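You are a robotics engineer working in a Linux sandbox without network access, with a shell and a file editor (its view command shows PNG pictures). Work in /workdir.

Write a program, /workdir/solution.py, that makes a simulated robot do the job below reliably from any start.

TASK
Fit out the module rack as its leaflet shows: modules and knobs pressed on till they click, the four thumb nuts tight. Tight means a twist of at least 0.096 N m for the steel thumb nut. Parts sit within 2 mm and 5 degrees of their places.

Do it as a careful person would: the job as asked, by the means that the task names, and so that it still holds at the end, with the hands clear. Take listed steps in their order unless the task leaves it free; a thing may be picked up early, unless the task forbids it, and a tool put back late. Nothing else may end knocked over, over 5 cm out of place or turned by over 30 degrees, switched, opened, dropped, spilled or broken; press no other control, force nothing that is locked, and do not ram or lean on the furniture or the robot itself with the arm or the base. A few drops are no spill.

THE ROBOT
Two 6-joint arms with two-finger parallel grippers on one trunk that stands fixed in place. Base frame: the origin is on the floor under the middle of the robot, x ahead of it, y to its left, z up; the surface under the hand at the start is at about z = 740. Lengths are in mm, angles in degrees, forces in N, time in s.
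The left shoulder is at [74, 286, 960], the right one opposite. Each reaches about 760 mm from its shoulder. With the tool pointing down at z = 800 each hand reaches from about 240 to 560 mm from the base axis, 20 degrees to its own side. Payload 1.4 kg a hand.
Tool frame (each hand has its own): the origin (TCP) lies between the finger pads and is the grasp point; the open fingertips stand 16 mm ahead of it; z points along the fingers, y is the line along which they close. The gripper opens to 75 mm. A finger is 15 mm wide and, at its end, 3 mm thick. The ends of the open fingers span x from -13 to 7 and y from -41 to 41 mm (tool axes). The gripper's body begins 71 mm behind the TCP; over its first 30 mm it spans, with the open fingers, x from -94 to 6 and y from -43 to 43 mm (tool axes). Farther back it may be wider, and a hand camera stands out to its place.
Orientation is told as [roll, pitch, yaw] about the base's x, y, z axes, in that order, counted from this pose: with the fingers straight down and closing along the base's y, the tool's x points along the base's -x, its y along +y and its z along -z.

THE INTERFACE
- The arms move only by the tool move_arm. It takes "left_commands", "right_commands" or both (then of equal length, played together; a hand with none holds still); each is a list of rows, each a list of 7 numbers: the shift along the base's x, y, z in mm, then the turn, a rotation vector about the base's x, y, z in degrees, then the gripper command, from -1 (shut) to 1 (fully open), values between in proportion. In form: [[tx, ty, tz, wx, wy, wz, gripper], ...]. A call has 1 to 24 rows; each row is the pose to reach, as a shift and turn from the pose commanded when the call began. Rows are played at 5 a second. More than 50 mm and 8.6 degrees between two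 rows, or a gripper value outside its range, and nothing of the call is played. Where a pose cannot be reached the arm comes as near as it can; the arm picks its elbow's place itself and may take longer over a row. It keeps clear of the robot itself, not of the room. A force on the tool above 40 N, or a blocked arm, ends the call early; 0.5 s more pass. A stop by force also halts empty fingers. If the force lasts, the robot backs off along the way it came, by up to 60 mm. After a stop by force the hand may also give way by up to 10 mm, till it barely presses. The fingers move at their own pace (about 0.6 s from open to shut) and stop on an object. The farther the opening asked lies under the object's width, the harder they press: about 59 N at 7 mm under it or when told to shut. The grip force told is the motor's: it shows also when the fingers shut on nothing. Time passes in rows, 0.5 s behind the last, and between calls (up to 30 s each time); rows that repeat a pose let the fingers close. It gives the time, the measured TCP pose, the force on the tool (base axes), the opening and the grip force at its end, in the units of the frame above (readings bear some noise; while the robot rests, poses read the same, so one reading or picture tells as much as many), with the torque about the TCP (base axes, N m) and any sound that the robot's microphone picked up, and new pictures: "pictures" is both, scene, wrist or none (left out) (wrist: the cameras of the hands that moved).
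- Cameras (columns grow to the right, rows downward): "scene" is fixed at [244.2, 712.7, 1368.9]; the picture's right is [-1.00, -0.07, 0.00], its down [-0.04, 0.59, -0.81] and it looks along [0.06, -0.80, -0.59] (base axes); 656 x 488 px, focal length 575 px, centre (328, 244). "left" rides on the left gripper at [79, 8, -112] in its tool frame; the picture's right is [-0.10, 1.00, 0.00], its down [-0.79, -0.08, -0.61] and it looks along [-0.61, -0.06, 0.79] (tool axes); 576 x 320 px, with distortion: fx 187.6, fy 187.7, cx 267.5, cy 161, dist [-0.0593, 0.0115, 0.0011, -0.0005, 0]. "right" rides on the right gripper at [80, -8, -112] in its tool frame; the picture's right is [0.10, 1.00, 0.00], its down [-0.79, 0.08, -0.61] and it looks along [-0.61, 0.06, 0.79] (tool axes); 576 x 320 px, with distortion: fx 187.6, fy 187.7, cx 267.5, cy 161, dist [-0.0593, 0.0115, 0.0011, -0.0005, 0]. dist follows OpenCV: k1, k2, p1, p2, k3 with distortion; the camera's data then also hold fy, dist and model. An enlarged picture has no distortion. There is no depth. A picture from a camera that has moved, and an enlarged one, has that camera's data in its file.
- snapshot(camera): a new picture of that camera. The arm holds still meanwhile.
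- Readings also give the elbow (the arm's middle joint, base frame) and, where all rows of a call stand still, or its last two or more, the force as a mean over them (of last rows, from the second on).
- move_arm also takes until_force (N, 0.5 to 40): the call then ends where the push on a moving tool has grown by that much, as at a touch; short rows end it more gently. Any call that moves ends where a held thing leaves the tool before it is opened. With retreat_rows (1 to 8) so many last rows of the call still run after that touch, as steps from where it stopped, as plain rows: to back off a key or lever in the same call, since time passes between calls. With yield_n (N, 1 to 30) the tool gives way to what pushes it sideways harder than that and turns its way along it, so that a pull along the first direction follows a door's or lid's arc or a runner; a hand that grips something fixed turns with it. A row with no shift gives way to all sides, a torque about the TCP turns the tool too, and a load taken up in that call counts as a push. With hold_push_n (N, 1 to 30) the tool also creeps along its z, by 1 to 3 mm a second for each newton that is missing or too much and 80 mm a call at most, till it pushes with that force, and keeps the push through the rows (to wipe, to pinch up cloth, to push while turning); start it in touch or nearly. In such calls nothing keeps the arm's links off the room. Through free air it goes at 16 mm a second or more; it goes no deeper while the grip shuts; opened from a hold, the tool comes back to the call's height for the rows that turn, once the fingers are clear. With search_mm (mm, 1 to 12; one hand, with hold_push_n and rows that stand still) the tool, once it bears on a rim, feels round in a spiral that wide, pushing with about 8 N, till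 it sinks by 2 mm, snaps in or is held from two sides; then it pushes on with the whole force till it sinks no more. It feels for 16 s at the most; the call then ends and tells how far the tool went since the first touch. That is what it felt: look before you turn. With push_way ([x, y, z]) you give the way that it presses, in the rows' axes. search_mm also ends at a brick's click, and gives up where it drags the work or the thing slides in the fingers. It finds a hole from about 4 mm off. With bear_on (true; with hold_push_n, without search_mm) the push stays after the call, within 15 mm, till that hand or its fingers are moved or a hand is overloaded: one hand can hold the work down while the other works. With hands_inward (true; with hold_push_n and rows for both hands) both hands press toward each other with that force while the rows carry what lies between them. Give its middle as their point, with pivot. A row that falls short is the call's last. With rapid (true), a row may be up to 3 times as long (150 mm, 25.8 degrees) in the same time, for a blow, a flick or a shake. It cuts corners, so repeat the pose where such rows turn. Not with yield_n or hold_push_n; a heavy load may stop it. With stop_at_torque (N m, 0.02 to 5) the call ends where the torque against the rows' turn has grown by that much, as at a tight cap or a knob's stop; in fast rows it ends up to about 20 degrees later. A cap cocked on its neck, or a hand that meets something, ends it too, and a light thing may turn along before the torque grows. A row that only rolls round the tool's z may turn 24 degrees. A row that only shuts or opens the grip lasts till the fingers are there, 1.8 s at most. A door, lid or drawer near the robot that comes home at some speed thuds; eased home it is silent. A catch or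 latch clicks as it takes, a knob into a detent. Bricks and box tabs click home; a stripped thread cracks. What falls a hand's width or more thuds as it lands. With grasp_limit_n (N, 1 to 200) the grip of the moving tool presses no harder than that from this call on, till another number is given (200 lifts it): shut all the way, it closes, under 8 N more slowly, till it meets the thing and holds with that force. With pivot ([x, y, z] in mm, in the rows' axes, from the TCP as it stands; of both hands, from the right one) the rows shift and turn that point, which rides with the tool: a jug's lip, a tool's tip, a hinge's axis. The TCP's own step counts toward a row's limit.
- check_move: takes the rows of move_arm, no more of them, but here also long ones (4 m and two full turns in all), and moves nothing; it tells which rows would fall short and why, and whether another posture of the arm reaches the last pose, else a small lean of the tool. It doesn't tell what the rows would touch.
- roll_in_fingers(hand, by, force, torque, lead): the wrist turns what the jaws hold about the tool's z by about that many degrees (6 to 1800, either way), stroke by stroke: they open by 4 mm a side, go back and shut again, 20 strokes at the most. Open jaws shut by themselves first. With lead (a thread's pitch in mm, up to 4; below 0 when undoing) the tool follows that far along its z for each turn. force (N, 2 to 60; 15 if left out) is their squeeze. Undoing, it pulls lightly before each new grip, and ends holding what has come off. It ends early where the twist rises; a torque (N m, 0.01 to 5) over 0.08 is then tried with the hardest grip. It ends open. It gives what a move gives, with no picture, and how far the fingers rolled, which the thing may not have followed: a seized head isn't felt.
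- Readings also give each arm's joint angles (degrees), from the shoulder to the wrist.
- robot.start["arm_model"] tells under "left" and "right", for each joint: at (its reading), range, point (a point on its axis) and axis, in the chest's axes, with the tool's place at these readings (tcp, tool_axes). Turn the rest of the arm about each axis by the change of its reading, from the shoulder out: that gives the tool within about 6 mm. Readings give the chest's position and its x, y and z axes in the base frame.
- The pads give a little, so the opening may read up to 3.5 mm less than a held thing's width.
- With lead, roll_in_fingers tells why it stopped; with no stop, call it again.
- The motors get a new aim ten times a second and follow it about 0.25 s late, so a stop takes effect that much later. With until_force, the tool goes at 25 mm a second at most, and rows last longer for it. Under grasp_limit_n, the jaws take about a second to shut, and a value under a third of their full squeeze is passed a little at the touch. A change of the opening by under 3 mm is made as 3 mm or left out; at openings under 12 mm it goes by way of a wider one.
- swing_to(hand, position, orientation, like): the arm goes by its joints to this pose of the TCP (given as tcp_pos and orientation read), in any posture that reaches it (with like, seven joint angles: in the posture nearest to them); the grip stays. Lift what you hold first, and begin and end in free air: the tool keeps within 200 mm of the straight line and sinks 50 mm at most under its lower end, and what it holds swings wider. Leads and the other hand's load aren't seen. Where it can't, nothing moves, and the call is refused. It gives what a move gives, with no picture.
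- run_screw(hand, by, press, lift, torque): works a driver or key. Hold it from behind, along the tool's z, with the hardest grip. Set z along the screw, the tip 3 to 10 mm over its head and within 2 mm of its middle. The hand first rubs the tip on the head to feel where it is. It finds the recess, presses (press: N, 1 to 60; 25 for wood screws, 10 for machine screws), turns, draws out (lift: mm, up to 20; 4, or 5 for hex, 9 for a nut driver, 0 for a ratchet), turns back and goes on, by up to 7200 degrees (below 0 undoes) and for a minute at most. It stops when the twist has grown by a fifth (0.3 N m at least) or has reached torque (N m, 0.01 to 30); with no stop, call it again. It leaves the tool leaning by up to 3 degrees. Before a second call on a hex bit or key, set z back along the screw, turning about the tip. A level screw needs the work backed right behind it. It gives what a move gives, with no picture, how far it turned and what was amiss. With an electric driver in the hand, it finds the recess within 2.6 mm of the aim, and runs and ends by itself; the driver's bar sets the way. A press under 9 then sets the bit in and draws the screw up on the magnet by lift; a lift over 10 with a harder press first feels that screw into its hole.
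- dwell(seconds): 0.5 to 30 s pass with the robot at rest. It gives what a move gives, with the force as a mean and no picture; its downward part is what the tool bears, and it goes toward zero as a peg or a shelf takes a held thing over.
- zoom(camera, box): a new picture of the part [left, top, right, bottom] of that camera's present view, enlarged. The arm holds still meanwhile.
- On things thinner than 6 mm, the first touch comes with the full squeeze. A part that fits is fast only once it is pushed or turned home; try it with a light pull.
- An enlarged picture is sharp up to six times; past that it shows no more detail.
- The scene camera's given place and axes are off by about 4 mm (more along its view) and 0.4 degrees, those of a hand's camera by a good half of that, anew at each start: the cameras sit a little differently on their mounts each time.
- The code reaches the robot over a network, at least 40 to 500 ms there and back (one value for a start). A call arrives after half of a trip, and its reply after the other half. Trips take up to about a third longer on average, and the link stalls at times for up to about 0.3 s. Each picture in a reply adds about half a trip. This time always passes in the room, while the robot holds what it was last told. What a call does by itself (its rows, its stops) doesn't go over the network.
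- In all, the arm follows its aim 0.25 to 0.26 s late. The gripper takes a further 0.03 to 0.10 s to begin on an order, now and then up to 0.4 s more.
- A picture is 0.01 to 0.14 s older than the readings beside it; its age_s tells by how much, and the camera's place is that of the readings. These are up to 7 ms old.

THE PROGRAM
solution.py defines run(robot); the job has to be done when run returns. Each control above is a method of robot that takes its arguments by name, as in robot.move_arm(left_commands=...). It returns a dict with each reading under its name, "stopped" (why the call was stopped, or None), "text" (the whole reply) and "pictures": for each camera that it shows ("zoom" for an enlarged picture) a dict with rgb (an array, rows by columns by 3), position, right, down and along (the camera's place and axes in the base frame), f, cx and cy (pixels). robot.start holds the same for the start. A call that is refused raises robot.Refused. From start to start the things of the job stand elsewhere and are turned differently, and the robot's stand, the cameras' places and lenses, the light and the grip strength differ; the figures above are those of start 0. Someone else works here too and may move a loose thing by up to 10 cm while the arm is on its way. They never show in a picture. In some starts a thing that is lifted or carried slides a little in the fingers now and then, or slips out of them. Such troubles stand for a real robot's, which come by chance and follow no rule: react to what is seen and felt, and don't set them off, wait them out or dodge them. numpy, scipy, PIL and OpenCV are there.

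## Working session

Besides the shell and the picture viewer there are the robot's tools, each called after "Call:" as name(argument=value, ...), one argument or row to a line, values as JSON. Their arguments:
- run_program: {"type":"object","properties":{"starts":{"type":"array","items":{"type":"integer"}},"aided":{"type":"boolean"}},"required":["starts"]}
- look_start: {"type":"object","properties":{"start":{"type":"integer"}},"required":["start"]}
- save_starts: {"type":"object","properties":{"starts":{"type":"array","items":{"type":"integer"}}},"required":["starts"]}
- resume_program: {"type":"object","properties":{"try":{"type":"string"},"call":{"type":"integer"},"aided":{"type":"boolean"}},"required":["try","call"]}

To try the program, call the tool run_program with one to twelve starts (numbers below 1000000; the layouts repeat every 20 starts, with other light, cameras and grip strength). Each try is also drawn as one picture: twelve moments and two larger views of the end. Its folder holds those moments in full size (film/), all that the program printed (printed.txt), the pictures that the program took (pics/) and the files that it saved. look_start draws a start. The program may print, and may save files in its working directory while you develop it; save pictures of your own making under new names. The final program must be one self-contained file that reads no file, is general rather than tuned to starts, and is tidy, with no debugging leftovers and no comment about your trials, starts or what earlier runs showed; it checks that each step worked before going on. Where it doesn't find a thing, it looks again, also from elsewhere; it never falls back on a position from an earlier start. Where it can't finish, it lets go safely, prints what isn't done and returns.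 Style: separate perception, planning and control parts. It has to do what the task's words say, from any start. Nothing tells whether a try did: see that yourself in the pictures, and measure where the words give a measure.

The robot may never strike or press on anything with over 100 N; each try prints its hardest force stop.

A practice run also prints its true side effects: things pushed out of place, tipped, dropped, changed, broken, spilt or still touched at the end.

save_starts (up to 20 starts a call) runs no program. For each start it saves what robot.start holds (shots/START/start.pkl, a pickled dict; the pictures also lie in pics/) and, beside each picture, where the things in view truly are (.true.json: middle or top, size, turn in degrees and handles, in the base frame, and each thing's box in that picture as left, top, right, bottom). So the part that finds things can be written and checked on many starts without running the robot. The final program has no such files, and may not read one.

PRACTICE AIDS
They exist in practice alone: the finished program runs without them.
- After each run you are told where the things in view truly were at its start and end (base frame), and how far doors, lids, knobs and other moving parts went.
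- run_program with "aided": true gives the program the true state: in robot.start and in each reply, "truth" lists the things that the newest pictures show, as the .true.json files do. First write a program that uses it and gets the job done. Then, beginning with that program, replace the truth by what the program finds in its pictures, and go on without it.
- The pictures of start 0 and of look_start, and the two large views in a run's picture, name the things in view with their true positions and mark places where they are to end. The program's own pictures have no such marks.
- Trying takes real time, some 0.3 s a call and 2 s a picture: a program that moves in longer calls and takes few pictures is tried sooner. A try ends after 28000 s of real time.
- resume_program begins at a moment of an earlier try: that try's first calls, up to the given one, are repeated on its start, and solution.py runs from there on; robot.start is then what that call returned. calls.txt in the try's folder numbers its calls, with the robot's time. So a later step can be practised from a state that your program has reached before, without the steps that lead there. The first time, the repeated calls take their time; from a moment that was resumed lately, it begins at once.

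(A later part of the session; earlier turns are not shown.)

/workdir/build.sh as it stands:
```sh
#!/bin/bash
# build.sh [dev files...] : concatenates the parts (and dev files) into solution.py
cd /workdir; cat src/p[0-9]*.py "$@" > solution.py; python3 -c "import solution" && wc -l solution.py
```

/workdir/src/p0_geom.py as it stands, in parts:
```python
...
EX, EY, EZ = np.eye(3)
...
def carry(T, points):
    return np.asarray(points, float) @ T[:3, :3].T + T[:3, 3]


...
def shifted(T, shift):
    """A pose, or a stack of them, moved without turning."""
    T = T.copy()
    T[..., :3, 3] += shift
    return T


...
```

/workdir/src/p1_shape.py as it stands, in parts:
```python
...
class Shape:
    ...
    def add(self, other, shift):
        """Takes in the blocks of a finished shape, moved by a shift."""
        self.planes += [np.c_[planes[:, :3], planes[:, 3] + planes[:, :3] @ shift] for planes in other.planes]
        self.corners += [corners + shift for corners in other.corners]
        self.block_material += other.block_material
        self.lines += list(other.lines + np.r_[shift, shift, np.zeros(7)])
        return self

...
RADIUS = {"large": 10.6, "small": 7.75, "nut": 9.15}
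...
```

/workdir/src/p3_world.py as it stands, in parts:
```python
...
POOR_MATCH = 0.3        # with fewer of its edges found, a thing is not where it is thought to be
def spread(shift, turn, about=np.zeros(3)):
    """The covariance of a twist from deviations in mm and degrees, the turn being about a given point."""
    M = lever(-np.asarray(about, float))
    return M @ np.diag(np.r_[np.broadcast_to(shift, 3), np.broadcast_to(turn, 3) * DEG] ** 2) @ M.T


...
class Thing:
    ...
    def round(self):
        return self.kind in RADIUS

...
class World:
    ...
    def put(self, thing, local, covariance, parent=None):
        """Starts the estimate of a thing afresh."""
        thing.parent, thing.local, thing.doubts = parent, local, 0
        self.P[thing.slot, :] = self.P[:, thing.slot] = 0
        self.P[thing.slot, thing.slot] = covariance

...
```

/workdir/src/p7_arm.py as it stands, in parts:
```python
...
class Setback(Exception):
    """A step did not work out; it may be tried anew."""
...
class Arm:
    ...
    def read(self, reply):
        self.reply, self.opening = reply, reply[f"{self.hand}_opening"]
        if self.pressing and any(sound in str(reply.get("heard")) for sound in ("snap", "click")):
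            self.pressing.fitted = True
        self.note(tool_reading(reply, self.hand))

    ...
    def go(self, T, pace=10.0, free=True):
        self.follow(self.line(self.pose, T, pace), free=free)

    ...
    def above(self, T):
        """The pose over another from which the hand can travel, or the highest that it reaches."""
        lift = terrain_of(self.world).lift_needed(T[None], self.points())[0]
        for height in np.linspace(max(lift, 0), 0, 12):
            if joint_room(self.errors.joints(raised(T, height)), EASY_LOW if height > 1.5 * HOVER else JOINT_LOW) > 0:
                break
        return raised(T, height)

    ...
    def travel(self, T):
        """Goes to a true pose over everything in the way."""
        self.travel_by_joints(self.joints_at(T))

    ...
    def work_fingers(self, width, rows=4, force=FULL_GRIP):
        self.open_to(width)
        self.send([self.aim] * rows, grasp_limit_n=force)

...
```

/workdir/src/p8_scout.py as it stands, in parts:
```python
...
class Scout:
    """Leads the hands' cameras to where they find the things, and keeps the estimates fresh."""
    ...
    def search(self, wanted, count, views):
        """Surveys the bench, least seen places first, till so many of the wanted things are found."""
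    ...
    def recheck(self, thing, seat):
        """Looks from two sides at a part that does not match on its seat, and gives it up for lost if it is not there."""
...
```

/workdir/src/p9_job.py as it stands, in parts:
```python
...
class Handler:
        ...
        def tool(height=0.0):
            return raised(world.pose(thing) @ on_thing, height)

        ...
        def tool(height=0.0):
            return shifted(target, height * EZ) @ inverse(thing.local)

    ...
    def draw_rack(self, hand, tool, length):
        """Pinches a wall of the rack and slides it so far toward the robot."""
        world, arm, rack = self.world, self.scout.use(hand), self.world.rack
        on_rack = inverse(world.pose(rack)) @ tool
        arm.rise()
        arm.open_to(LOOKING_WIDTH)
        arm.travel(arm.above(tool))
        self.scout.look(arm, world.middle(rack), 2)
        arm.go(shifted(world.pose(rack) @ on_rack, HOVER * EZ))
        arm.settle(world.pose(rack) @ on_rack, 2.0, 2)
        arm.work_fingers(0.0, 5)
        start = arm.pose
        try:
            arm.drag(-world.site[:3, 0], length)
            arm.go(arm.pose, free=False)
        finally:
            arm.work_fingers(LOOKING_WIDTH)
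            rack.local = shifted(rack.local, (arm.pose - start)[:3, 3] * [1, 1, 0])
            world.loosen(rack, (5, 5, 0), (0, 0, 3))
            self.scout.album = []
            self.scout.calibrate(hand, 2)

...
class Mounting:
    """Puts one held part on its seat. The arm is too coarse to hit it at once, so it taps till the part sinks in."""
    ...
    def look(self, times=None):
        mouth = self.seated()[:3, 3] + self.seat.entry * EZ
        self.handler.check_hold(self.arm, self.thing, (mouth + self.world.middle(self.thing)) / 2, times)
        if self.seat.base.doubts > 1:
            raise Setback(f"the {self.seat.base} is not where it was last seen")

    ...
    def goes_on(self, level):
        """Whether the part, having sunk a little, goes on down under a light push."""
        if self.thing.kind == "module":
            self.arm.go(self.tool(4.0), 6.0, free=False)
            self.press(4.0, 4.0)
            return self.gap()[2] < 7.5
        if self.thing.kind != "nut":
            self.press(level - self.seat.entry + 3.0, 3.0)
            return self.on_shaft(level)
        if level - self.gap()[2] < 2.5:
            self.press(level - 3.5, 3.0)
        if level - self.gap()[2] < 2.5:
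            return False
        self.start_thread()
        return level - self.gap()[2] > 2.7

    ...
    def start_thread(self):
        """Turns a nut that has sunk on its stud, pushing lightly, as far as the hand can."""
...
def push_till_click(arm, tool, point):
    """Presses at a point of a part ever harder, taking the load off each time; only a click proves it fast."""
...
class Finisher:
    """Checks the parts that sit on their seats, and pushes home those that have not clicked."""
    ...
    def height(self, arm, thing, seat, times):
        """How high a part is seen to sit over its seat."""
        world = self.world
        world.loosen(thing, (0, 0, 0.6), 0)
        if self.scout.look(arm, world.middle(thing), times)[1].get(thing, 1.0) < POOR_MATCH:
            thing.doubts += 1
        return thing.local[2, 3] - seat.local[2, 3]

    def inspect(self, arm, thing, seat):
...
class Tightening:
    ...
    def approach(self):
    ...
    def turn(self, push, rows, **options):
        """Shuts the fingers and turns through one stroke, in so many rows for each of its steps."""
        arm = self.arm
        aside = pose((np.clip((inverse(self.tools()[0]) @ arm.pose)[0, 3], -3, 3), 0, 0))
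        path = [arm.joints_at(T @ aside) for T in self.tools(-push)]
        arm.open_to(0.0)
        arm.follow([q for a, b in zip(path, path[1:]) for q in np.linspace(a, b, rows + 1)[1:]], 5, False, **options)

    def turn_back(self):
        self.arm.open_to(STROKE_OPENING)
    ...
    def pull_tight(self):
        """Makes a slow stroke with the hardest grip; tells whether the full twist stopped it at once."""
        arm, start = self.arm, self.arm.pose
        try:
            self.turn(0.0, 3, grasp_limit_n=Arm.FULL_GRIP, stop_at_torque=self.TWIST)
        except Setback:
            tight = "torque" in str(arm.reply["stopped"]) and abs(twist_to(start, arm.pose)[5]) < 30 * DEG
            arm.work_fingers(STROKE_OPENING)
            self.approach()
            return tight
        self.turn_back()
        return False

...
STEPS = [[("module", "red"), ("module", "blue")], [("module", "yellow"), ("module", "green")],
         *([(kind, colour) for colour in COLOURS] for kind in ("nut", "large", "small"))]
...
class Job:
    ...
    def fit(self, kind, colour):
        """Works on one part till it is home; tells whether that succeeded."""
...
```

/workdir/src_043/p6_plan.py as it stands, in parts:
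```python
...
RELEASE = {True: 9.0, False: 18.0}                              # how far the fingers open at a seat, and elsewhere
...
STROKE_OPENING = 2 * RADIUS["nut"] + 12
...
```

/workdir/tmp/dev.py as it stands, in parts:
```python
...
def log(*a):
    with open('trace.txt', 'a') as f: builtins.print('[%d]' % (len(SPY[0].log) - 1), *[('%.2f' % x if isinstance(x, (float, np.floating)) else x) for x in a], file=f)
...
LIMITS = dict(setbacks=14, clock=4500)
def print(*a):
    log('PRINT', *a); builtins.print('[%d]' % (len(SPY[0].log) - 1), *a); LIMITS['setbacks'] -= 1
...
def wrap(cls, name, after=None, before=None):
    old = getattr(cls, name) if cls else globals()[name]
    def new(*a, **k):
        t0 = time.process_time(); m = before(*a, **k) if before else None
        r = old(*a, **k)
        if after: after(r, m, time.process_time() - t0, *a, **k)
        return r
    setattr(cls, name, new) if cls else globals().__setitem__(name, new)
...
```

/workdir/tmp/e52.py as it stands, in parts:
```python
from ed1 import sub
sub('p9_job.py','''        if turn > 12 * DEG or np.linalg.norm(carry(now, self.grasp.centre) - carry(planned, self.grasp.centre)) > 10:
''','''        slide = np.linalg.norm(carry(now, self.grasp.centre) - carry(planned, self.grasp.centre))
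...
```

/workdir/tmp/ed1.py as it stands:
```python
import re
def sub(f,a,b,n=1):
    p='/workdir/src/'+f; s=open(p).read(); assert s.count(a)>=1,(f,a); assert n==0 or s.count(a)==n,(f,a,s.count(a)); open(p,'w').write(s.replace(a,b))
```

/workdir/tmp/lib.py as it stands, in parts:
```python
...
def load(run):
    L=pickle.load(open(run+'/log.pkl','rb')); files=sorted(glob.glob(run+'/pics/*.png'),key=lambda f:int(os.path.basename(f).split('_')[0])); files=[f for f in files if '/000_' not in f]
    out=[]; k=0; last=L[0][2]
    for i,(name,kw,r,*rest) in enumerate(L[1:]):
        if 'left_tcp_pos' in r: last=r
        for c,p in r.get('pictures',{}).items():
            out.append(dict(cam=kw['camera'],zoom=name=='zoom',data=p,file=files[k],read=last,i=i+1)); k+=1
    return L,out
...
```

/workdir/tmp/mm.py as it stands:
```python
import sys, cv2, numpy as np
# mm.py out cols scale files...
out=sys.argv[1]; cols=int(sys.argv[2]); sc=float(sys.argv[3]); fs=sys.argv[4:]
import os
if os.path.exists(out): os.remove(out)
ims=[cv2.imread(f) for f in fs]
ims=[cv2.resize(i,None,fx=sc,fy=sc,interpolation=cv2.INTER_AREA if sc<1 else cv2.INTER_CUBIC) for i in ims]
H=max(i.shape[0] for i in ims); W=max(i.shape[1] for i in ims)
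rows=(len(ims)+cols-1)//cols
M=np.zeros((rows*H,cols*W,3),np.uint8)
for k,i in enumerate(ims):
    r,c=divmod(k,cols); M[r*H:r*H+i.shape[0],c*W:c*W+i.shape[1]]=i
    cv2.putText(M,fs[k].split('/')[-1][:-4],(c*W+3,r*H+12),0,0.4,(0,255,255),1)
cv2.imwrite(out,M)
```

View /workdir/runs/044_start364/film.png

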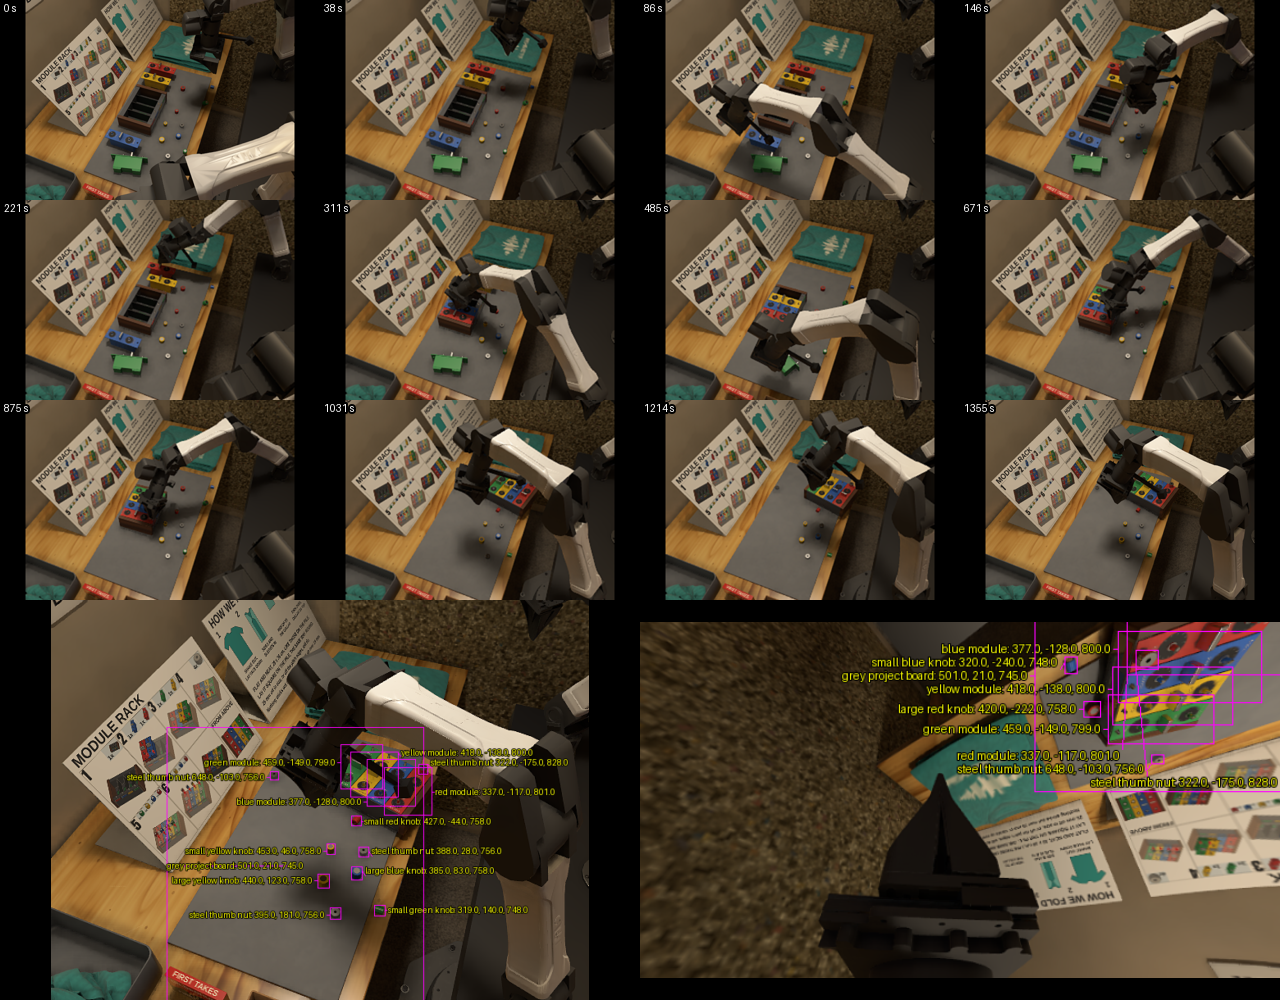

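```bash
cd /workdir; awk -F'[][]' '$2>=246 && $2<=278' runs/044_start364/trace.txt | grep -v "verdict\|NOPLAN" | cut -c1-200; grep -n "def nut_shape" -A12 src/p1_shape.py
```

```text
[246]     see r f350 cam [ 0.5  0.7  0.2 -0.1  0.1  0. ] R0.77 B0.85 rm0.71 bm0.81 ym0.74 gm0.77 tn0.82 tn0.79
[246]    height 0.34
[246] FIT module green True 587.00 cpu 32.93
[246]  PLAN thumb nut final cost 6.8/0.9 right w18/34 yaw67 tilt38 roll1 -> [-60.  63.  66.] a0 yaw74 tilt38 roll-0 cpu 0
[248]     see r f519 cam [ 0.2 -0.4  0.3 -0.1 -0.1 -0. ] R0.86 B0.86 tn0.77 tn0.81
[249]    go [-0.1  0.6  3.5  0.5  0.1 -0.3]
[250]     see r f729 cam [ 0.6 -1.2 -0.5  0.  -0.1 -0.1] R0.84 tn0.75 tn0.73
[251]    go [-0.9 -0.1 -0.4 -0.   0.2 -0.2]
[252]    dip [ 1.1  0.2  0.5 -0.1 -0.4  0.3] F[1.5 0.1 1.6] Mz -0.06 op 34.2
[253]    fingers F[0.6 0.2 1.7] Mz -0.04 op 17.6 moved [ 0.   0.  -0.1]
[254]     see r f739 cam [-0.2 -0.2 -0.2  0.   0.   0. ] R0.79 tn0.80 tn0.67 held [ 0.3 -0.   0.   0.1  0.8 -0.1]
[256]     see r f739 cam [-0.4 -0.3 -0.5 -0.2 -0.1 -0.1] R0.82 rm0.80 bm0.79 ym0.77 gm0.76 tn0.72 held [ 0.  -0.   0.   0.   0.2 -0. ]
[256]  PICKED thumb nut [ 1.1 -0.1 -0.   0.1  1.1 -0.1] 606.50
[258]     see r f356 cam [ 0.6 -0.6  0.9  0.1 -0.1  0. ] R0.68 B0.76 rm0.73 bm0.81 tn0.79 tn0.83 ylk0.84 held [-0.  -0.1 -0.1  0.1  0.  -0.1]
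[259]    go [ 0.2  1.   1.1 -0.1 -0.2  0.1]
[260]     see r f737 cam [-0.8  0.9 -0.  -0.   0.   0.1] R0.70 B0.86 rm0.73 bm0.82 tn0.77 held [ 0.  0.  0. -0.  0.  0.]
[261]    go [ 0.2  1.3  1.6  0.2 -0.2  0.1]
[262]     see r f738 cam [ 0.  -0.2 -0.3  0.  -0.  -0. ] R0.68 B0.85 rm0.72 bm0.74 tn0.72 held [-0.   0.  -0.   0.  -0.3 -0. ]
[263]    dip [ 2.9  0.5 -0.   0.5 -0.5 -0.1] gap [-0.3  1.6  8.3] F[2.  0.  3.7] Mz -0.02 op 17.6
[264]    dip [ 0.6  4.3 -0.4  0.9 -0.4  0.4] gap [4.  3.6 8.1] F[2.4 2.  4.9] Mz -0.08 op 17.6
[264]    felt 0.07
[265]    go [ 1.2 -0.3 -4.3 -0.1  0.3 -0. ]
[266]     see r f739 cam [ 0.4 -1.  -0.7  0.  -0.  -0. ] R0.63 B0.85 rm0.70 bm0.71 tn0.74 held [ 0.3 -0.1 -0.4 -0.   0.3  0. ]
[267]    dip [ 1.5  2.2 -0.8  0.5 -0.4 -0.1] gap [1.6 2.3 7.3] F[5.4 2.4 3.4] Mz 0.04 op 17.6
[268]    dip [ 1.6  3.6 -0.5  0.6 -0.5  0.4] gap [0.9 2.7 7.4] F[5.7 3.4 4.8] Mz -0.05 op 17.6
[269]    dip [ 2.4  2.1 -0.2  0.8 -0.6  0.2] gap [1.5 0.3 7.3] F[4.8 3.1 4.2] Mz -0.01 op 17.6
[270]    dip [ 1.4 -0.1 -4.   0.3 -0.4 -0.2] gap [ 0.1 -2.2  3.4] F[5.5 3.5 4. ] Mz 0.04 op 17.5
[272]    press (1.0,) [ 0.2  0.3  0.5 -0.1  0.1 -0. ] gap [-0.4  0.1  5.1] F[5.5 6.5 1.8] Mz 0.07 op 17.5
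[274]    dip [ 0.9  0.7 -3.1 -0.3 -0.6 -0.4] gap [-0.3 -1.   4.2] F[3.  2.8 2.7] Mz -0.12 op 17.4
[276]    press (1.0,) [ 0.4  0.7  0.7 -0.   0.   0. ] gap [ 0.2 -0.3  5.3] F[6.5 7.7 2.4] Mz 0.05 op 17.4
[278]    dip [ 0.9  0.6 -2.9 -0.2 -0.4 -0.2] gap [-0.3 -0.8  4.5] F[5.  4.2 3.3] Mz -0.13 op 17.3
184:def nut_shape():
185-    shape = Shape().cylinder(0, 0, RADIUS["nut"], (3.6, HEIGHT["nut"]), "steel")
186-    shape.cylinder(0, 0, 6.6, (0, 3.6), "steel", ["flank", "bottom"])
187-    return shape.cylinder(0, 0, 2.5, (-0.03, HEIGHT["nut"] + 0.03), "any", ["top", "bottom"]).done()
188-
189-
190-def board_shape():
191-    x, y = np.outer(BOARD_HALF, [-1, 1])
192-    shape = Shape().box(x, y, (-0.1, 0), "grey", "top").box(x, y, (-10, -0.1), "any", "none")
193-    return shape.box((-200, 220), (-345, 345), (-40, -10), "wood", "none").done()
194-
195-
196-def finger_blocks(shape, opening, sides=(-1, 1), sections=slice(None)):
```

```bash
cd /workdir; cat > tmp/thr.py <<'E'
import re,glob,numpy as np
ok=[];bad=[]
def gap(l):
    m=re.search(r'gap \[([^\]]*)\]',l); return np.array(m.group(1).split(),float) if m else None
for f in sorted(glob.glob('runs/04[0-4]_start*/trace.txt')+glob.glob('runs/03[0-9]_start*/trace.txt')):
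    L=[l for l in open(f).read().splitlines() if ' see ' not in l and 'verdict' not in l and '  !' not in l]
    for i,l in enumerate(L):
        if 'press (1.0,)' in l and gap(l) is not None:
            j=i-1; dips=[]
            while j>0 and 'PICKED' not in L[j]:
                if ' dip ' in L[j] and gap(L[j]) is not None: dips.append(gap(L[j])[2])
                j-=1
            rec=(f[5:-10],l[:l.index(']')+1],gap(l),gap(L[i-1]),np.round(dips[::-1][-5:],1),'p3' if 'press' in L[i-1] else '')
            if 'fingers' in L[i+1]:
                h=[float(x.split()[-1]) for x in L[i+1:i+12] if ' height ' in x][:2]; ok.append((*rec,h))
            else: bad.append((*rec,L[i+1][:75]))
print(len(ok),len(bad))
G=np.array([r[2][2] for r in ok]); print('after',np.percentile(G,[0,5,50,95,100])); print('rebound',np.percentile([r[2][2]-r[3][2] for r in ok],[0,5,50,95,100]))
H=np.array([r[6][0] for r in ok if r[6]]); print('seen',np.percentile(H,[0,5,50,95,100]))
for r in bad:
    if '044_start364' not in r[0] or r[1]<'[276]': print(*r)
E
python3 tmp/thr.py
```

```text
269 27
after [2.6 3.3 4.  5.  5.8]
rebound [-1.7  -1.36 -0.4   0.5   1.6 ]
seen [1.83  3.944 4.35  4.706 5.03 ]
034_start274 [492] [ 0.4 -0.5  5.2] [-0.6 -1.9  4.1] [7.5 7.4 7.7 6.5 4.1]  [494]    dip [-0.1  3.4  0.4  0.6 -0.4  0.2] gap [-1.7  2.2  7.9] F[1.5 1.7
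043_start370 [969] [-1.2  2.8 11.7] [ 0.4  1.9 10.3] [11.6 11.6 11.6 11.7 10.3]  [971]    dip [ 0.9  4.6 -1.9  0.3 -0.5  0.2] gap [-0.8  3.7 11.1] F[4.6 3.7
043_start370 [996] [ 2.4 -3.5 10.7] [-3.  -0.8  9.2] [11.2 11.  11.3  9.5  9.2]  [998]    dip [ 1.1  2.8 -2.6  0.3 -0.2  0.1] gap [-1.3  2.1  9.7] F[3.7 2.7
043_start370 [1000] [ 3.2 -1.  10.3] [-1.3  2.1  9.7] [11.  11.3  9.5  9.2  9.7]  [1002]    dip [ 1.3  3.9 -2.6  0.2 -0.6  0.3] gap [-0.8  2.8  9.6] F[5.6 3.
043_start370 [1004] [ 4.4 -0.6 10.2] [-0.8  2.8  9.6] [11.3  9.5  9.2  9.7  9.6]  [1006]    dip [-0.3  2.7 -2.7 -0.1 -0.4  0.1] gap [-2.3  0.8  9.5] F[4.4 3.
043_start370 [1008] [ 2.5 -3.3 10.1] [-2.3  0.8  9.5] [9.5 9.2 9.7 9.6 9.5]  [1010]    dip [ 0.9  3.4 -2.6  0.2 -0.5  0.3] gap [-0.6  1.6  9.7] F[5.3 3.
043_start370 [1012] [ 3.2 -2.5 10.3] [-0.6  1.6  9.7] [9.2 9.7 9.6 9.5 9.7]  [1014]    dip [-0.2  2.7 -2.7  0.2 -0.4  0.4] gap [-1.7  0.6  9.6] F[4.6 2.
043_start370 [1016] [ 2.8 -2.4 10. ] [-1.7  0.6  9.6] [9.7 9.6 9.5 9.7 9.6]  [1018]    dip [ 0.9  3.1 -2.6  0.2 -0.3  0.3] gap [-0.2  0.5  9.7] F[3.5 2.
043_start370 [1021] [ 3.2 -3.2 10.1] [-0.5  0.4  9.6] [9.6 9.5 9.7 9.6 9.7] p3 [1023]    go [ 0.2  2.6  0.6 -0.1 -0.3  0.1]
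043_start370 [1086] [ 1.9 -1.6 12.4] [0.8 0.2 8.4] [16.   8.4]  [1088]    dip [-0.1  3.  -1.5  0.  -0.7 -0. ] gap [-0.6  2.9 10. ] F[-1.   
043_start370 [1211] [-4.3 -4.  11.6] [ 0.3 -0.8  9.7] [ 9.8 11.8 12.2  9.8  9.7]  [1213]    dip [-2.   2.  -1.5 -0.2  0.1  0. ] gap [-2.   2.9 10.7] F[2.9 2.
043_start370 [1339] [ 0.8  2.4 12.4] [-1.9  0.  10.2] [10.1 10.5 12.8 12.9 10.4] p3 [1341]    dip [ 0.1  4.2 -1.4  0.3 -0.6  0.3] gap [-1.4  2.3 11.5] F[5.6 3.
043_start370 [1418] [-1.5 -4.  10.8] [0.1 0.4 8.7] [15.6  8.7]  [1420]    dip [-0.   2.  -1.4  0.  -0.4  0.3] gap [-0.   1.4 10.1] F[-0.1  
043_start374 [344] [2.5 3.  8.9] [-0.3  1.9  7. ] [9.3 8.9 7.3] p3 [346]    dip [-1.5  3.6 -0.8  1.  -0.4  0.1] gap [-1.6  2.6  9. ] F[1.2 0.9
044_start364 [272] [-0.4  0.1  5.1] [ 0.1 -2.2  3.4] [8.1 7.3 7.4 7.3 3.4]  [274]    dip [ 0.9  0.7 -3.1 -0.3 -0.6 -0.4] gap [-0.3 -1.   4.2] F[3.  2.8
```

```bash
cd /workdir; for s in 370 371; do echo == $s; grep -n "LET GO\|DROP\|RECHECKED\|PANELS\|SEARCHED\|PRINT\|FIT\|PLAN \|examined\|SNATCH\|PUSH" runs/044_start$s/trace.txt | awk -F'[][]' '$2>=330' | cut -d: -f2- | cut -c1-170; done; awk -F'[][]' '$2>=474 && $2<=482' runs/044_start370/trace.txt | cut -c1-170
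```

```text
== 370
[373] FIT nut red True 893.60 cpu 11.25
[376]  examined blue large knob [-100.   136.2    8.4] a0 0.81
[376]  PLAN blue large knob final cost 3.9/0.4 left w21/37 yaw-102 tilt30 roll0 -> [-26.  21.  67.] a0 yaw-31 tilt30 roll0 cpu 0
[389] LET GO beside
[400]  RECHECKED blue large knob LOST
[427] SEARCHED 1 1023.50 cpu 7.95
[434]  PANELS blue large knob [array([-24.,  38.,  74.])] cpu 1.98
[436]  examined blue large knob [-23.6  38.6  74.2] a0 0.77
[436]  PLAN blue large knob final cost 5.2/2.8 right w21/37 yaw50 tilt30 roll-0 -> [-26.  21.  68.] a0 yaw29 tilt30 roll-0 cpu 0
[464] FIT large blue True 1099.20 cpu 18.46
[467]  examined yellow small knob [-123.8  -44.2    8.6] a0 0.68
[467]  PLAN yellow small knob final cost 6.6/0.4 right w16/32 yaw-35 tilt30 roll-0 -> [ 46. -21.  67.] a0 yaw29 tilt30 roll0 cpu 0
[480] PRINT Setback: the right arm does not reach that pose.
[481]  PLAN yellow small knob via cost 2.1/0.4 right w16/32 yaw-35 tilt30 roll-0 -> [-119.  -78.   -0.] a0 yaw-4 tilt30 roll-0 cpu 0
[490]  examined yellow small knob [-121.7  -78.9    8.6] a0 0.76
[490]  PLAN yellow small knob final cost 6.8/0.4 right w16/32 yaw-64 tilt30 roll0 -> [ 46. -21.  67.] a0 yaw29 tilt30 roll0 cpu 0
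[515] FIT small yellow True 1193.50 cpu 7.43
[516]  PLAN thumb nut final cost 1.8/0.2 right w18/34 yaw53 tilt15 roll0 -> [-60. -63.  66.] a0 yaw74 tilt15 roll-0 cpu 0
[529] DROP over rack
[532] PRINT Setback: the thumb nut has slipped out.
[532]  PLAN thumb nut final cost 1.2/0.0 right w18/34 yaw122 tilt15 roll-0 -> [-60. -63.  66.] a0 yaw74 tilt15 roll-0 cpu 0
[633] FIT nut green True 1463.80 cpu 8.60
[636] PRINT The rack is fitted out.
== 371
[358] FIT nut red True 858.60 cpu 6.77
[362]  examined blue large knob [-49.6 196.1   8.6] a0 0.85
[362]  PLAN blue large knob final cost 2.8/1.1 right w21/37 yaw45 tilt23 roll-0 -> [-26.  21.  67.] a0 yaw46 tilt23 roll-0 cpu 0
[375] LET GO beside
[378]  PUSHPLAN blue large knob right yaw31 tilt12 roll0
[390]  PUSHED blue large knob False 923.00
[390]  PUSHPLAN blue large knob right yaw136 tilt6 roll0
[404]  PUSHED blue large knob True 954.40
[404] FIT large blue True 954.40 cpu 4.77
[406]  examined yellow small knob [-115.4 -165.7    8.4] a0 0.77
[406]  PLAN yellow small knob final cost 2.2/0.0 right w16/32 yaw-81 tilt15 roll0 -> [ 46. -21.  67.] a0 yaw31 tilt15 roll0 cpu 0
[421] DROP over rack
[422] PRINT Setback: the right arm does not reach that pose.
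[423]  PLAN yellow small knob via cost 1.3/0.0 right w16/32 yaw-81 tilt15 roll0 -> [  35. -160.   -0.] a0 yaw97 tilt14 roll-0 cpu 0
[434]  examined yellow small knob REFUTED [  27.4 -161.5    7.7]
[444] SEARCHED 1 1050.00 cpu 7.38
[451]  examined yellow small knob REFUTED [105.4  31.    7.4]
[466] SEARCHED 1 1119.10 cpu 12.41
[475]  examined yellow small knob REFUTED [75.4 29.1  8.3]
[500] SEARCHED 1 1220.90 cpu 20.00
[507]  PANELS yellow small knob [array([65., -5., 74.])] cpu 2.39
[509]  examined yellow small knob [64.  -5.4 74.1] a1 0.84
[509]  PLAN yellow small knob final cost 2.1/0.8 right w16/32 yaw22 tilt23 roll-0 -> [ 46. -21.  67.] a0 yaw16 tilt23 roll0 cpu 0
[535] FIT small yellow True 1296.20 cpu 55.17
[535]  PLAN thumb nut final cost 8.4/2.4 left w18/34 yaw-38 tilt37 roll0 -> [-60. -63.  66.] a0 yaw-14 tilt38 roll0 cpu 0
[550] DROP over rack
[553] PRINT Setback: the thumb nut has slipped out.
[557]  examined thumb nut [-122.4   82.     6.2] a1 0.86
[557]  PLAN thumb nut final cost 1.4/0.7 right w18/34 yaw136 tilt8 roll1 -> [-60. -63.  66.] a0 yaw1 tilt8 roll-0 cpu 0
[659] FIT nut green True 1622.70 cpu 10.60
[662] PRINT The rack is fitted out.
[474]    dip [-1.   1.2 -0.8  0.2 -0.1 -0.1] F[0.9 0.  2. ] Mz 0.06 op 31.9
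[475]    fingers F[ 0.4 -0.9  4.1] Mz 0.05 op 14.9 moved [-0.3  0.1 -0.3]
[476]     see r f740 cam [-0.4 -0.3 -0.1 -0.1 -0.  -0.1] R0.85 tn0.65 ysk0.58 held [-0.8  0.1 -0.3 -0.  -0.1  0. ]
[478]     see r f740 cam [-0.2  1.  -0.2 -0.  -0.  -0.1] R0.78 B0.85 ym0.78 gm0.76 tn0.82 ysk0.52 held [ 0.   0.  -0.  -0.2  0.   0.1]
[478]     find_held 0.47 [-0.5  0.1  0.2 -0.3  0.6 -0. ]
[478]  PICKED yellow small knob [-2.9  0.1 -0.3 -0.2 -0.1  0.1] 1126.00
[480]     see r f357 cam [-0.   0.2 -0.  -0.  -0.1 -0. ] R0.76 B0.86 rm0.79 bm0.80 ym0.79 gm0.76 blk0.79 ysk0.64 held [-0.1 -0.1 -0.1  0.1 -0.3 -0.1]
[480] PRINT Setback: the right arm does not reach that pose.
[481]     see r f740 cam [-0.1  0.   0.  -0.  -0.   0. ] rm0.81 bm0.81 ym0.74 ysk0.59 held [ 0.1  0.   0.1 -0.1  0.1  0.1]
[481]  PLAN yellow small knob via cost 2.1/0.4 right w16/32 yaw-35 tilt30 roll-0 -> [-119.  -78.   -0.] a0 yaw-4 tilt30 roll-0 cpu 0
```

```bash
cd /workdir; awk -F'[][]' '$2>=373 && $2<=404' runs/044_start371/trace.txt | cut -c1-200; python3 tmp/mm.py tmp/a.png 2 1 runs/044_start371/o0378.jpg runs/044_start371/o038[2-3].jpg runs/044_start371/o0390.jpg runs/044_start371/o0404.jpg 2>&1 | tail -1
```

```text
[374]     see r f357 cam [-0.1 -0.7  0.7 -0.1 -0.   0.1] R0.64 B0.86 rm0.77 bm0.79 ym0.78 gm0.69 tn0.84 tn0.79 blk0.66 held [ 0.   0.  -0.  -0.1  0.   0. ]
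[375]    go [ 3.5 -0.2  1.   0.3 -0.4 -0.4]
[375] LET GO beside
[376]    fingers F[-3.  -2.9 -0.1] Mz 0.04 op 29.7 moved [1.2 0.8 0.7]
[377]    go [-0.   0.3 -2.7 -0.2  0.2  0. ]
[378]     see r f722 cam [ 0.   0.1 -0.8  0.   0.   0. ] R0.63 rm0.71 bm0.74 ym0.80 tn0.75 blk0.31 rsk0.80
[378]    height 1.41
[378]  PUSHPLAN blue large knob right yaw31 tilt12 roll0
[380]     see r f356 cam [-0.5 -0.4  0.7 -0.  -0.   0. ] R0.70 B0.85 rm0.73 bm0.71 ym0.79 gm0.71 tn0.86 tn0.85 tn0.79 blk0.30
[380]    height 1.38
[381]    go [ 0.2  0.5  0.8  0.2 -0.3  0.2]
[382]     see r f737 cam [ 0.1 -0.1  0.   0.   0.  -0. ] R0.68 rm0.74 bm0.64 ym0.81 tn0.75 blk0.30
[382]    height 0.91
[383]    dip [ 1.5  1.   7.3  0.3 -0.5 -0.2] F[5.3 3.6 6.4] Mz 0.1 op 29.7
[384]    fingers F[0.7 2.5 4.9] Mz 0.05 op 0.0 moved [-0.9  2.9 -0.1]
[385]    press (14, 0.0) [-11.5  -7.6 -12.8  -1.9   3.   -0.1] F[-1.3 -0.8 -2.6] Mz -0.01 op 0.0
[386]    press (20, 0.0) [-10.8  -6.8 -12.5  -1.7   2.8  -0.1] F[-2.2 -1.4 -3.3] Mz 0.02 op 0.0
[387]    press (26, 0.0) [-5.3 -2.9 -7.7 -1.   1.9 -0. ] F[-2.4 -1.7 -2.8] Mz 0.02 op 0.0
[388]     ! {'heard': 'pop'}
[388]    fingers F[-0.4  1.2  0.5] Mz -0.01 op 29.9 moved [0.4 3.5 8.6]
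[389]    go [-0.5  0.  -2.9 -0.2  0.3  0.1]
[390]     see r f735 cam [-0.3  0.6 -0.7  0.   0.2  0.1] R0.50 rm0.64 bm0.51 ym0.81 tn0.72 blk0.31
[390]    height 0.75
[390]  PUSHED blue large knob False 923.00
[390]  PUSHPLAN blue large knob right yaw136 tilt6 roll0
[392]     see r f356 cam [ 0.9 -0.5  0.   0.1 -0.1 -0.2] R0.75 B0.84 rm0.74 bm0.66 ym0.83 gm0.74 tn0.85 tn0.69 rlk0.86 blk0.33 bsk0.81 gsk0.47
[392]    height 0.22
[393]    go [-0.6  0.7 -0.5  0.1 -0.1  0. ]
[394]     see r f737 cam [ 0.1 -0.3 -0.1  0.1  0.1 -0. ] R0.47 rm0.73 bm0.60 ym0.80 tn0.82 tn0.50 blk0.29
[394]    height 0.18
[395]    go [-3.  -1.4 -0.8 -0.4  0.6  0.3]
[396]    go [ 1.7  1.5 -0.2  0.2 -0.5  0.1]
[397]    dip [-0.2  0.1 -0.2  0.  -0.1 -0.1] F[-0.6  0.7  1.4] Mz 0.04 op 29.9
[398]    fingers F[0.9 0.2 2.2] Mz 0.04 op 4.8 moved [ 1.2  1.1 -1.4]
[399]    press (14, 0.0) [-0.7 -0.2 -0.3 -0.   0.2  0.1] F[-2.1 -0.5  0.6] Mz 0.02 op 4.8
[400]    press (20, 0.0) [-0.7 -0.2 -0.3 -0.   0.2 -0.1] F[ 1.6  0.7 -0.6] Mz 0.03 op 4.8
[401]     ! {'heard': 'snap'}
[401]    press (26, 0.0) [-0.1  0.4 -0.9  0.1  0.  -0. ] F[-0.5 -0.6 -1.4] Mz -0.03 op 5.1
[402]    fingers F[ 0.5  0.2 -0.5] Mz 0.01 op 29.9 moved [-0.2 -0.1 -0.1]
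[403]    go [-2.4 -1.2 -1.9 -0.2  0.3  0.1]
[404]     see r f737 cam [ 0.3 -0.2 -0.2 -0.  -0.  -0.1] R0.59 rm0.78 bm0.70 ym0.79 tn0.80 tn0.44 blk0.29
[404]    height 0.19
[404]  PUSHED blue large knob True 954.40
[404] FIT large blue True 954.40 cpu 4.77
```

View /workdir/tmp/a.png

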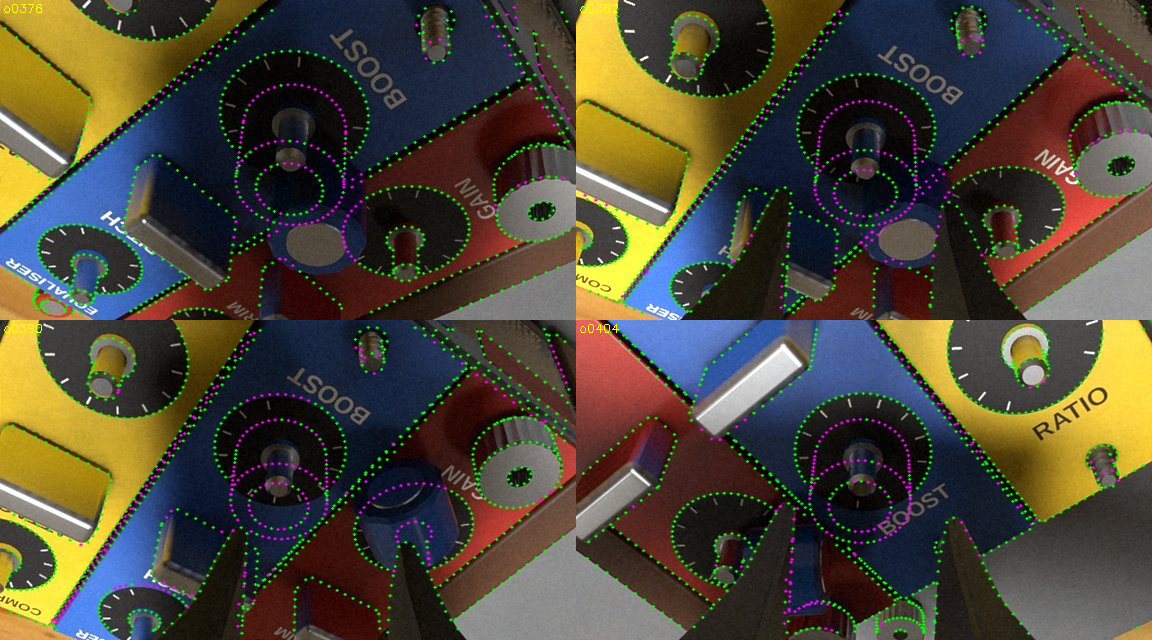

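```bash
cd /workdir; grep -l "'pop'" runs/0[234]*_start*/trace.txt; grep -h RECHECKED runs/044*/trace.txt; cat > tmp/insp.py <<'E'
import re,glob,numpy as np,collections
S=collections.defaultdict(list); op=[]; odd=[]; push=[]; noclick=[]
for f in sorted(glob.glob('runs/04[0-3]_start*/trace.txt')+glob.glob('runs/03[3-9]_start*/trace.txt')):
    L=open(f).read().splitlines()
    for i,l in enumerate(L):
        m=re.search(r'MOUNTED (.*) (True|False)',l)
        if m:
            key=''.join(w[0] for w in m.group(1).split())
            if m.group(2)=='False' and key!='tn' and '042' not in f and '041' not in f: noclick.append((f[5:-10],l))
            for k in L[i+1:i+5]:
                if ' see ' in k:
                    s=[float(x) for x in re.findall(r'\b'+key+r'(\d\.\d\d)',k)]
                    if s and (key!='tn' or len(s)==1): S[key].append(s[0])
                    break
        if ' stroke ' in l:
            o=float(re.search(r'op (\S+)',l).group(1)); op.append(o)
            if abs(o-18)>3: odd.append((f[5:-10],l[:90]))
for k,v in sorted(S.items()): print(k,len(v),np.percentile(v,[0,2,10,50]).round(2))
print(len(op),np.percentile(op,[0,0.1,1,50,99,99.9,100])); print(len(odd),*odd[:12],sep='\n'); print(*noclick,sep='\n')
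E
python3 tmp/insp.py; grep -n "^RADIUS\|^RELEASE\|^STROKE_OPENING\|^HEIGHT" src/*.py
```

```text
runs/034_start272/trace.txt
runs/034_start274/trace.txt
runs/036_start310/trace.txt
runs/044_start371/trace.txt
[294]  RECHECKED thumb nut 6.57
[400]  RECHECKED blue large knob LOST
[288]  RECHECKED thumb nut 4.96
blk 56 [0.53 0.58 0.62 0.67]
bm 58 [0.72 0.74 0.75 0.78]
bsk 50 [0.44 0.5  0.55 0.69]
glk 56 [0.58 0.6  0.62 0.67]
gm 58 [0.7  0.7  0.74 0.76]
gsk 50 [0.46 0.5  0.6  0.7 ]
rlk 56 [0.61 0.62 0.64 0.68]
rm 56 [0.76 0.77 0.78 0.8 ]
rsk 51 [0.12 0.59 0.67 0.73]
tn 25 [0.64 0.65 0.67 0.72]
ylk 54 [0.5  0.53 0.57 0.62]
ym 57 [0.73 0.73 0.76 0.8 ]
ysk 50 [0.6  0.6  0.64 0.69]
2305 [17.3    17.3    17.4    17.7    18.     18.1696 18.4   ]
0
('033_start242', '[846]  MOUNTED blue small knob False 1940.60')
('036_start302', '[835]  MOUNTED blue small knob False 1957.60')
('037_start320', '[960]  MOUNTED green small knob False 2396.00')
('043_start371', '[811]  MOUNTED red small knob False 2014.20')
src/p1_shape.py:137:RADIUS = {"large": 10.6, "small": 7.75, "nut": 9.15}
src/p1_shape.py:138:HEIGHT = {"large": 17.3, "small": 17.3, "nut": 12.8}
src/p6_plan.py:20:RELEASE = {True: 9.0, False: 18.0}                              # how far the fingers open at a seat, and elsewhere
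src/p6_plan.py:23:STROKE_OPENING = 2 * RADIUS["nut"] + 12
```

```bash
cd /workdir/tmp; cat > e53.py <<'E'
from ed1 import sub
sub('p9_job.py','''        if level - self.gap()[2] < 2.5:
            return False
        self.start_thread()
        return level - self.gap()[2] > 2.7
''','''        if level - self.gap()[2] < 2.5:
            return False
        with contextlib.suppress(Setback):      # once turned, a nut is let go: it may have caught, and would lift the rack
            self.start_thread()
        return True
''')
sub('p9_job.py','''.get(thing, 1.0) < POOR_MATCH:
            thing.doubts += 1
        return thing.local[2, 3] - seat.local[2, 3]
''','''.get(thing, 1.0) < Scout.LIKELY:
            thing.doubts += 1
        return thing.local[2, 3] - seat.local[2, 3]

    def check_pinch(self, arm, thing, seat):
        """If the shut fingers do not hold the round part, they let go and it is looked for."""
        if abs(arm.opening - 2 * RADIUS[thing.kind]) > 3.5:
            arm.work_fingers(2 * RADIUS[thing.kind] + RELEASE[True])
            self.scout.recheck(thing, seat)
            raise Setback(f"the fingers did not close on the {thing} as planned")
''')
sub('p9_job.py','''        arm.work_fingers(0.0, 5)
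        push_till_click(arm, arm.pose, carry(arm.pose, pads))
''','''        arm.work_fingers(0.0, 5)
        if thing.round:
            self.check_pinch(arm, thing, seat)
        push_till_click(arm, arm.pose, carry(arm.pose, pads))
''')
sub('p9_job.py','''for q in np.linspace(a, b, rows + 1)[1:]], 5, False, **options)
''','''for q in np.linspace(a, b, rows + 1)[1:]], 5, False, **options)
        self.finisher.check_pinch(arm, self.nut, self.seat)
''')
E
python3 e53.py; cd ..; grep -n "pressing" src/p9_job.py; for s in 272 274; do grep -B6 -m1 "'pop'" runs/034_start$s/trace.txt | cut -c1-150; done
```

```text
210:        arm.pressing = None if thing.kind == "nut" else thing
216:        if arm.pressing:
309:        for force in (14, 20, 26) if arm.pressing.round else (21, 26, 31):
311:            if arm.pressing.fitted:
362:        arm.pressing = thing
[418]     see r f351 cam [-0.7  0.3 -0.4  0.1 -0.   0.1] R0.71 B0.85 rm0.78 bm0.70 ym0.76 gm0.66 tn0.76
[419]    go [-1.5  1.8 -0.1  0.2 -0.3  0.5]
[420]     see r f352 cam [ 0.3 -0.   0.1  0.  -0.  -0. ] R0.72 B0.85 rm0.76 bm0.72 ym0.77 gm0.66 tn0.77
[421]    go [-0.6 -0.7  0.6  0.  -0.1 -0.1]
[422]    dip [ 1.3 -0.1 -0.5  0.1 -0.2 -0.1] F[-1.7  0.5  1.8] Mz 0.0 op 38.5
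[423]    fingers F[-0.6  0.4  2.2] Mz 0.02 op 25.6 moved [ 0.2  0.1 -0.2]
[428]     ! {'heard': 'pop'}
[383]     see l f352 cam [-0.6 -0.   0.4 -0.1 -0.1  0.1] R0.76 B0.84 rm0.78 bm0.73 ym0.76 gm0.77 tn0.70
[384]    go [ 0.6 -2.5 -0.  -0.1 -0.3 -0.4]
[385]     see l f352 cam [-0.1 -0.  -0.1  0.  -0.  -0. ] R0.78 B0.84 rm0.79 bm0.73 ym0.77 gm0.77 tn0.72
[386]    go [-2.8  1.3 -1.4  0.3  0.7  0. ]
[387]    dip [ 1.4 -0.5  0.5 -0.3 -0.6  0.1] F[ 0.6 -0.7  1.3] Mz 0.0 op 38.8
[388]    fingers F[-2.5  0.9  1. ] Mz 0.05 op 25.5 moved [ 0.1  0.6 -0.4]
[396]     ! {'heard': 'pop'}
```

```bash
cd /workdir/tmp; cat > e54.py <<'E'
from ed1 import sub
sub('p9_job.py','''5, False, **options)
        self.finisher.check_pinch(arm, self.nut, self.seat)

    def turn_back(self):
''','''5, False, **options)

    def turn_back(self):
        self.finisher.check_pinch(self.arm, self.nut, self.seat)
''')
sub('p9_job.py','''            arm.work_fingers(STROKE_OPENING)
            self.approach()
''','''            self.finisher.check_pinch(arm, self.nut, self.seat)
            arm.work_fingers(STROKE_OPENING)
            self.approach()
''')
E
python3 e54.py; cd ..; python3 - <<'E'
import pickle,glob,numpy as np
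o=[]
for f in sorted(glob.glob('/workdir/runs/04[0-4]_start*/log.pkl')):
    for name,kw,r,_ in pickle.load(open(f,'rb'))[1:]:
        if 'stop_at_torque' in kw:
            h='left' if 'left_commands' in kw else 'right'; o.append((r[h+'_opening'],bool(r['stopped']),f[14:-8],str(r['stopped'])[:70]))
a=np.array([x[0] for x in o]); print(len(a),np.percentile(a,[0,1,50,99,100])); print([x for x in o if abs(x[0]-18.3)>2.5])
E
cat > tmp/panel.py <<'E'

# ---- practice: parts that land on the panels ----
STEPS[2:] = [[("nut", "red")], [("large", "blue"), ("large", "red")], [("small", "yellow"), ("small", "green")], [("nut", "green")]]
_DONE = set(); _mount = Mounting.carry_out
def _spoilt(mo):
    arm, thing, entry = mo.arm, mo.thing, mo.seat.entry
    key = (thing.kind, round(mo.seat.local[1, 3]) if thing.kind == "nut" else thing.colour)
    if thing.kind == "module" or key in _DONE: return _mount(mo)
    _DONE.add(key)
    if (thing.kind == "nut" and key[1] > 0) or key in (("large", "red"), ("small", "green")):
        _mount(mo); _FORCE.append(thing); return
    arm.travel(arm.above(mo.tool(entry))); mo.look(2)
    arm.go(mo.tool(entry + 3, {"large": (0, 17), "small": (-3, 13), "nut": (6, 12)}[thing.kind])); log('LET GO beside')
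    mo.world.put(thing, shifted(mo.local, 2 * EZ), spread((0.3, 0.3, 1.5), 0.2), mo.seat.base)
    arm.work_fingers(arm.opening + RELEASE[True])
Mounting.carry_out = _spoilt
_FORCE = []; _inspect = Finisher.inspect
def _doubted(f, arm, thing, seat):
    _inspect(f, arm, thing, seat)
    if _FORCE:
        _FORCE.clear(); fitted = thing.fitted; f.scout.recheck(thing, seat); thing.fitted = fitted
Finisher.inspect = _doubted
_IN = []
wrap(Scout, 'recheck', lambda *a: _IN.clear(), lambda *a: _IN.append(1))
wrap(Fit, '__init__', lambda r, m, cpu, fit, shape, guess, *a: _IN and log('      refit', fit.score, (fit.T - guess)[:3, 3]))
LIMITS['clock'] = 5000
E
./build.sh tmp/dev.py tmp/panel.py
```

```text
229 [17.2 17.2 17.4 17.8 17.8]
[]
3152 solution.py
```

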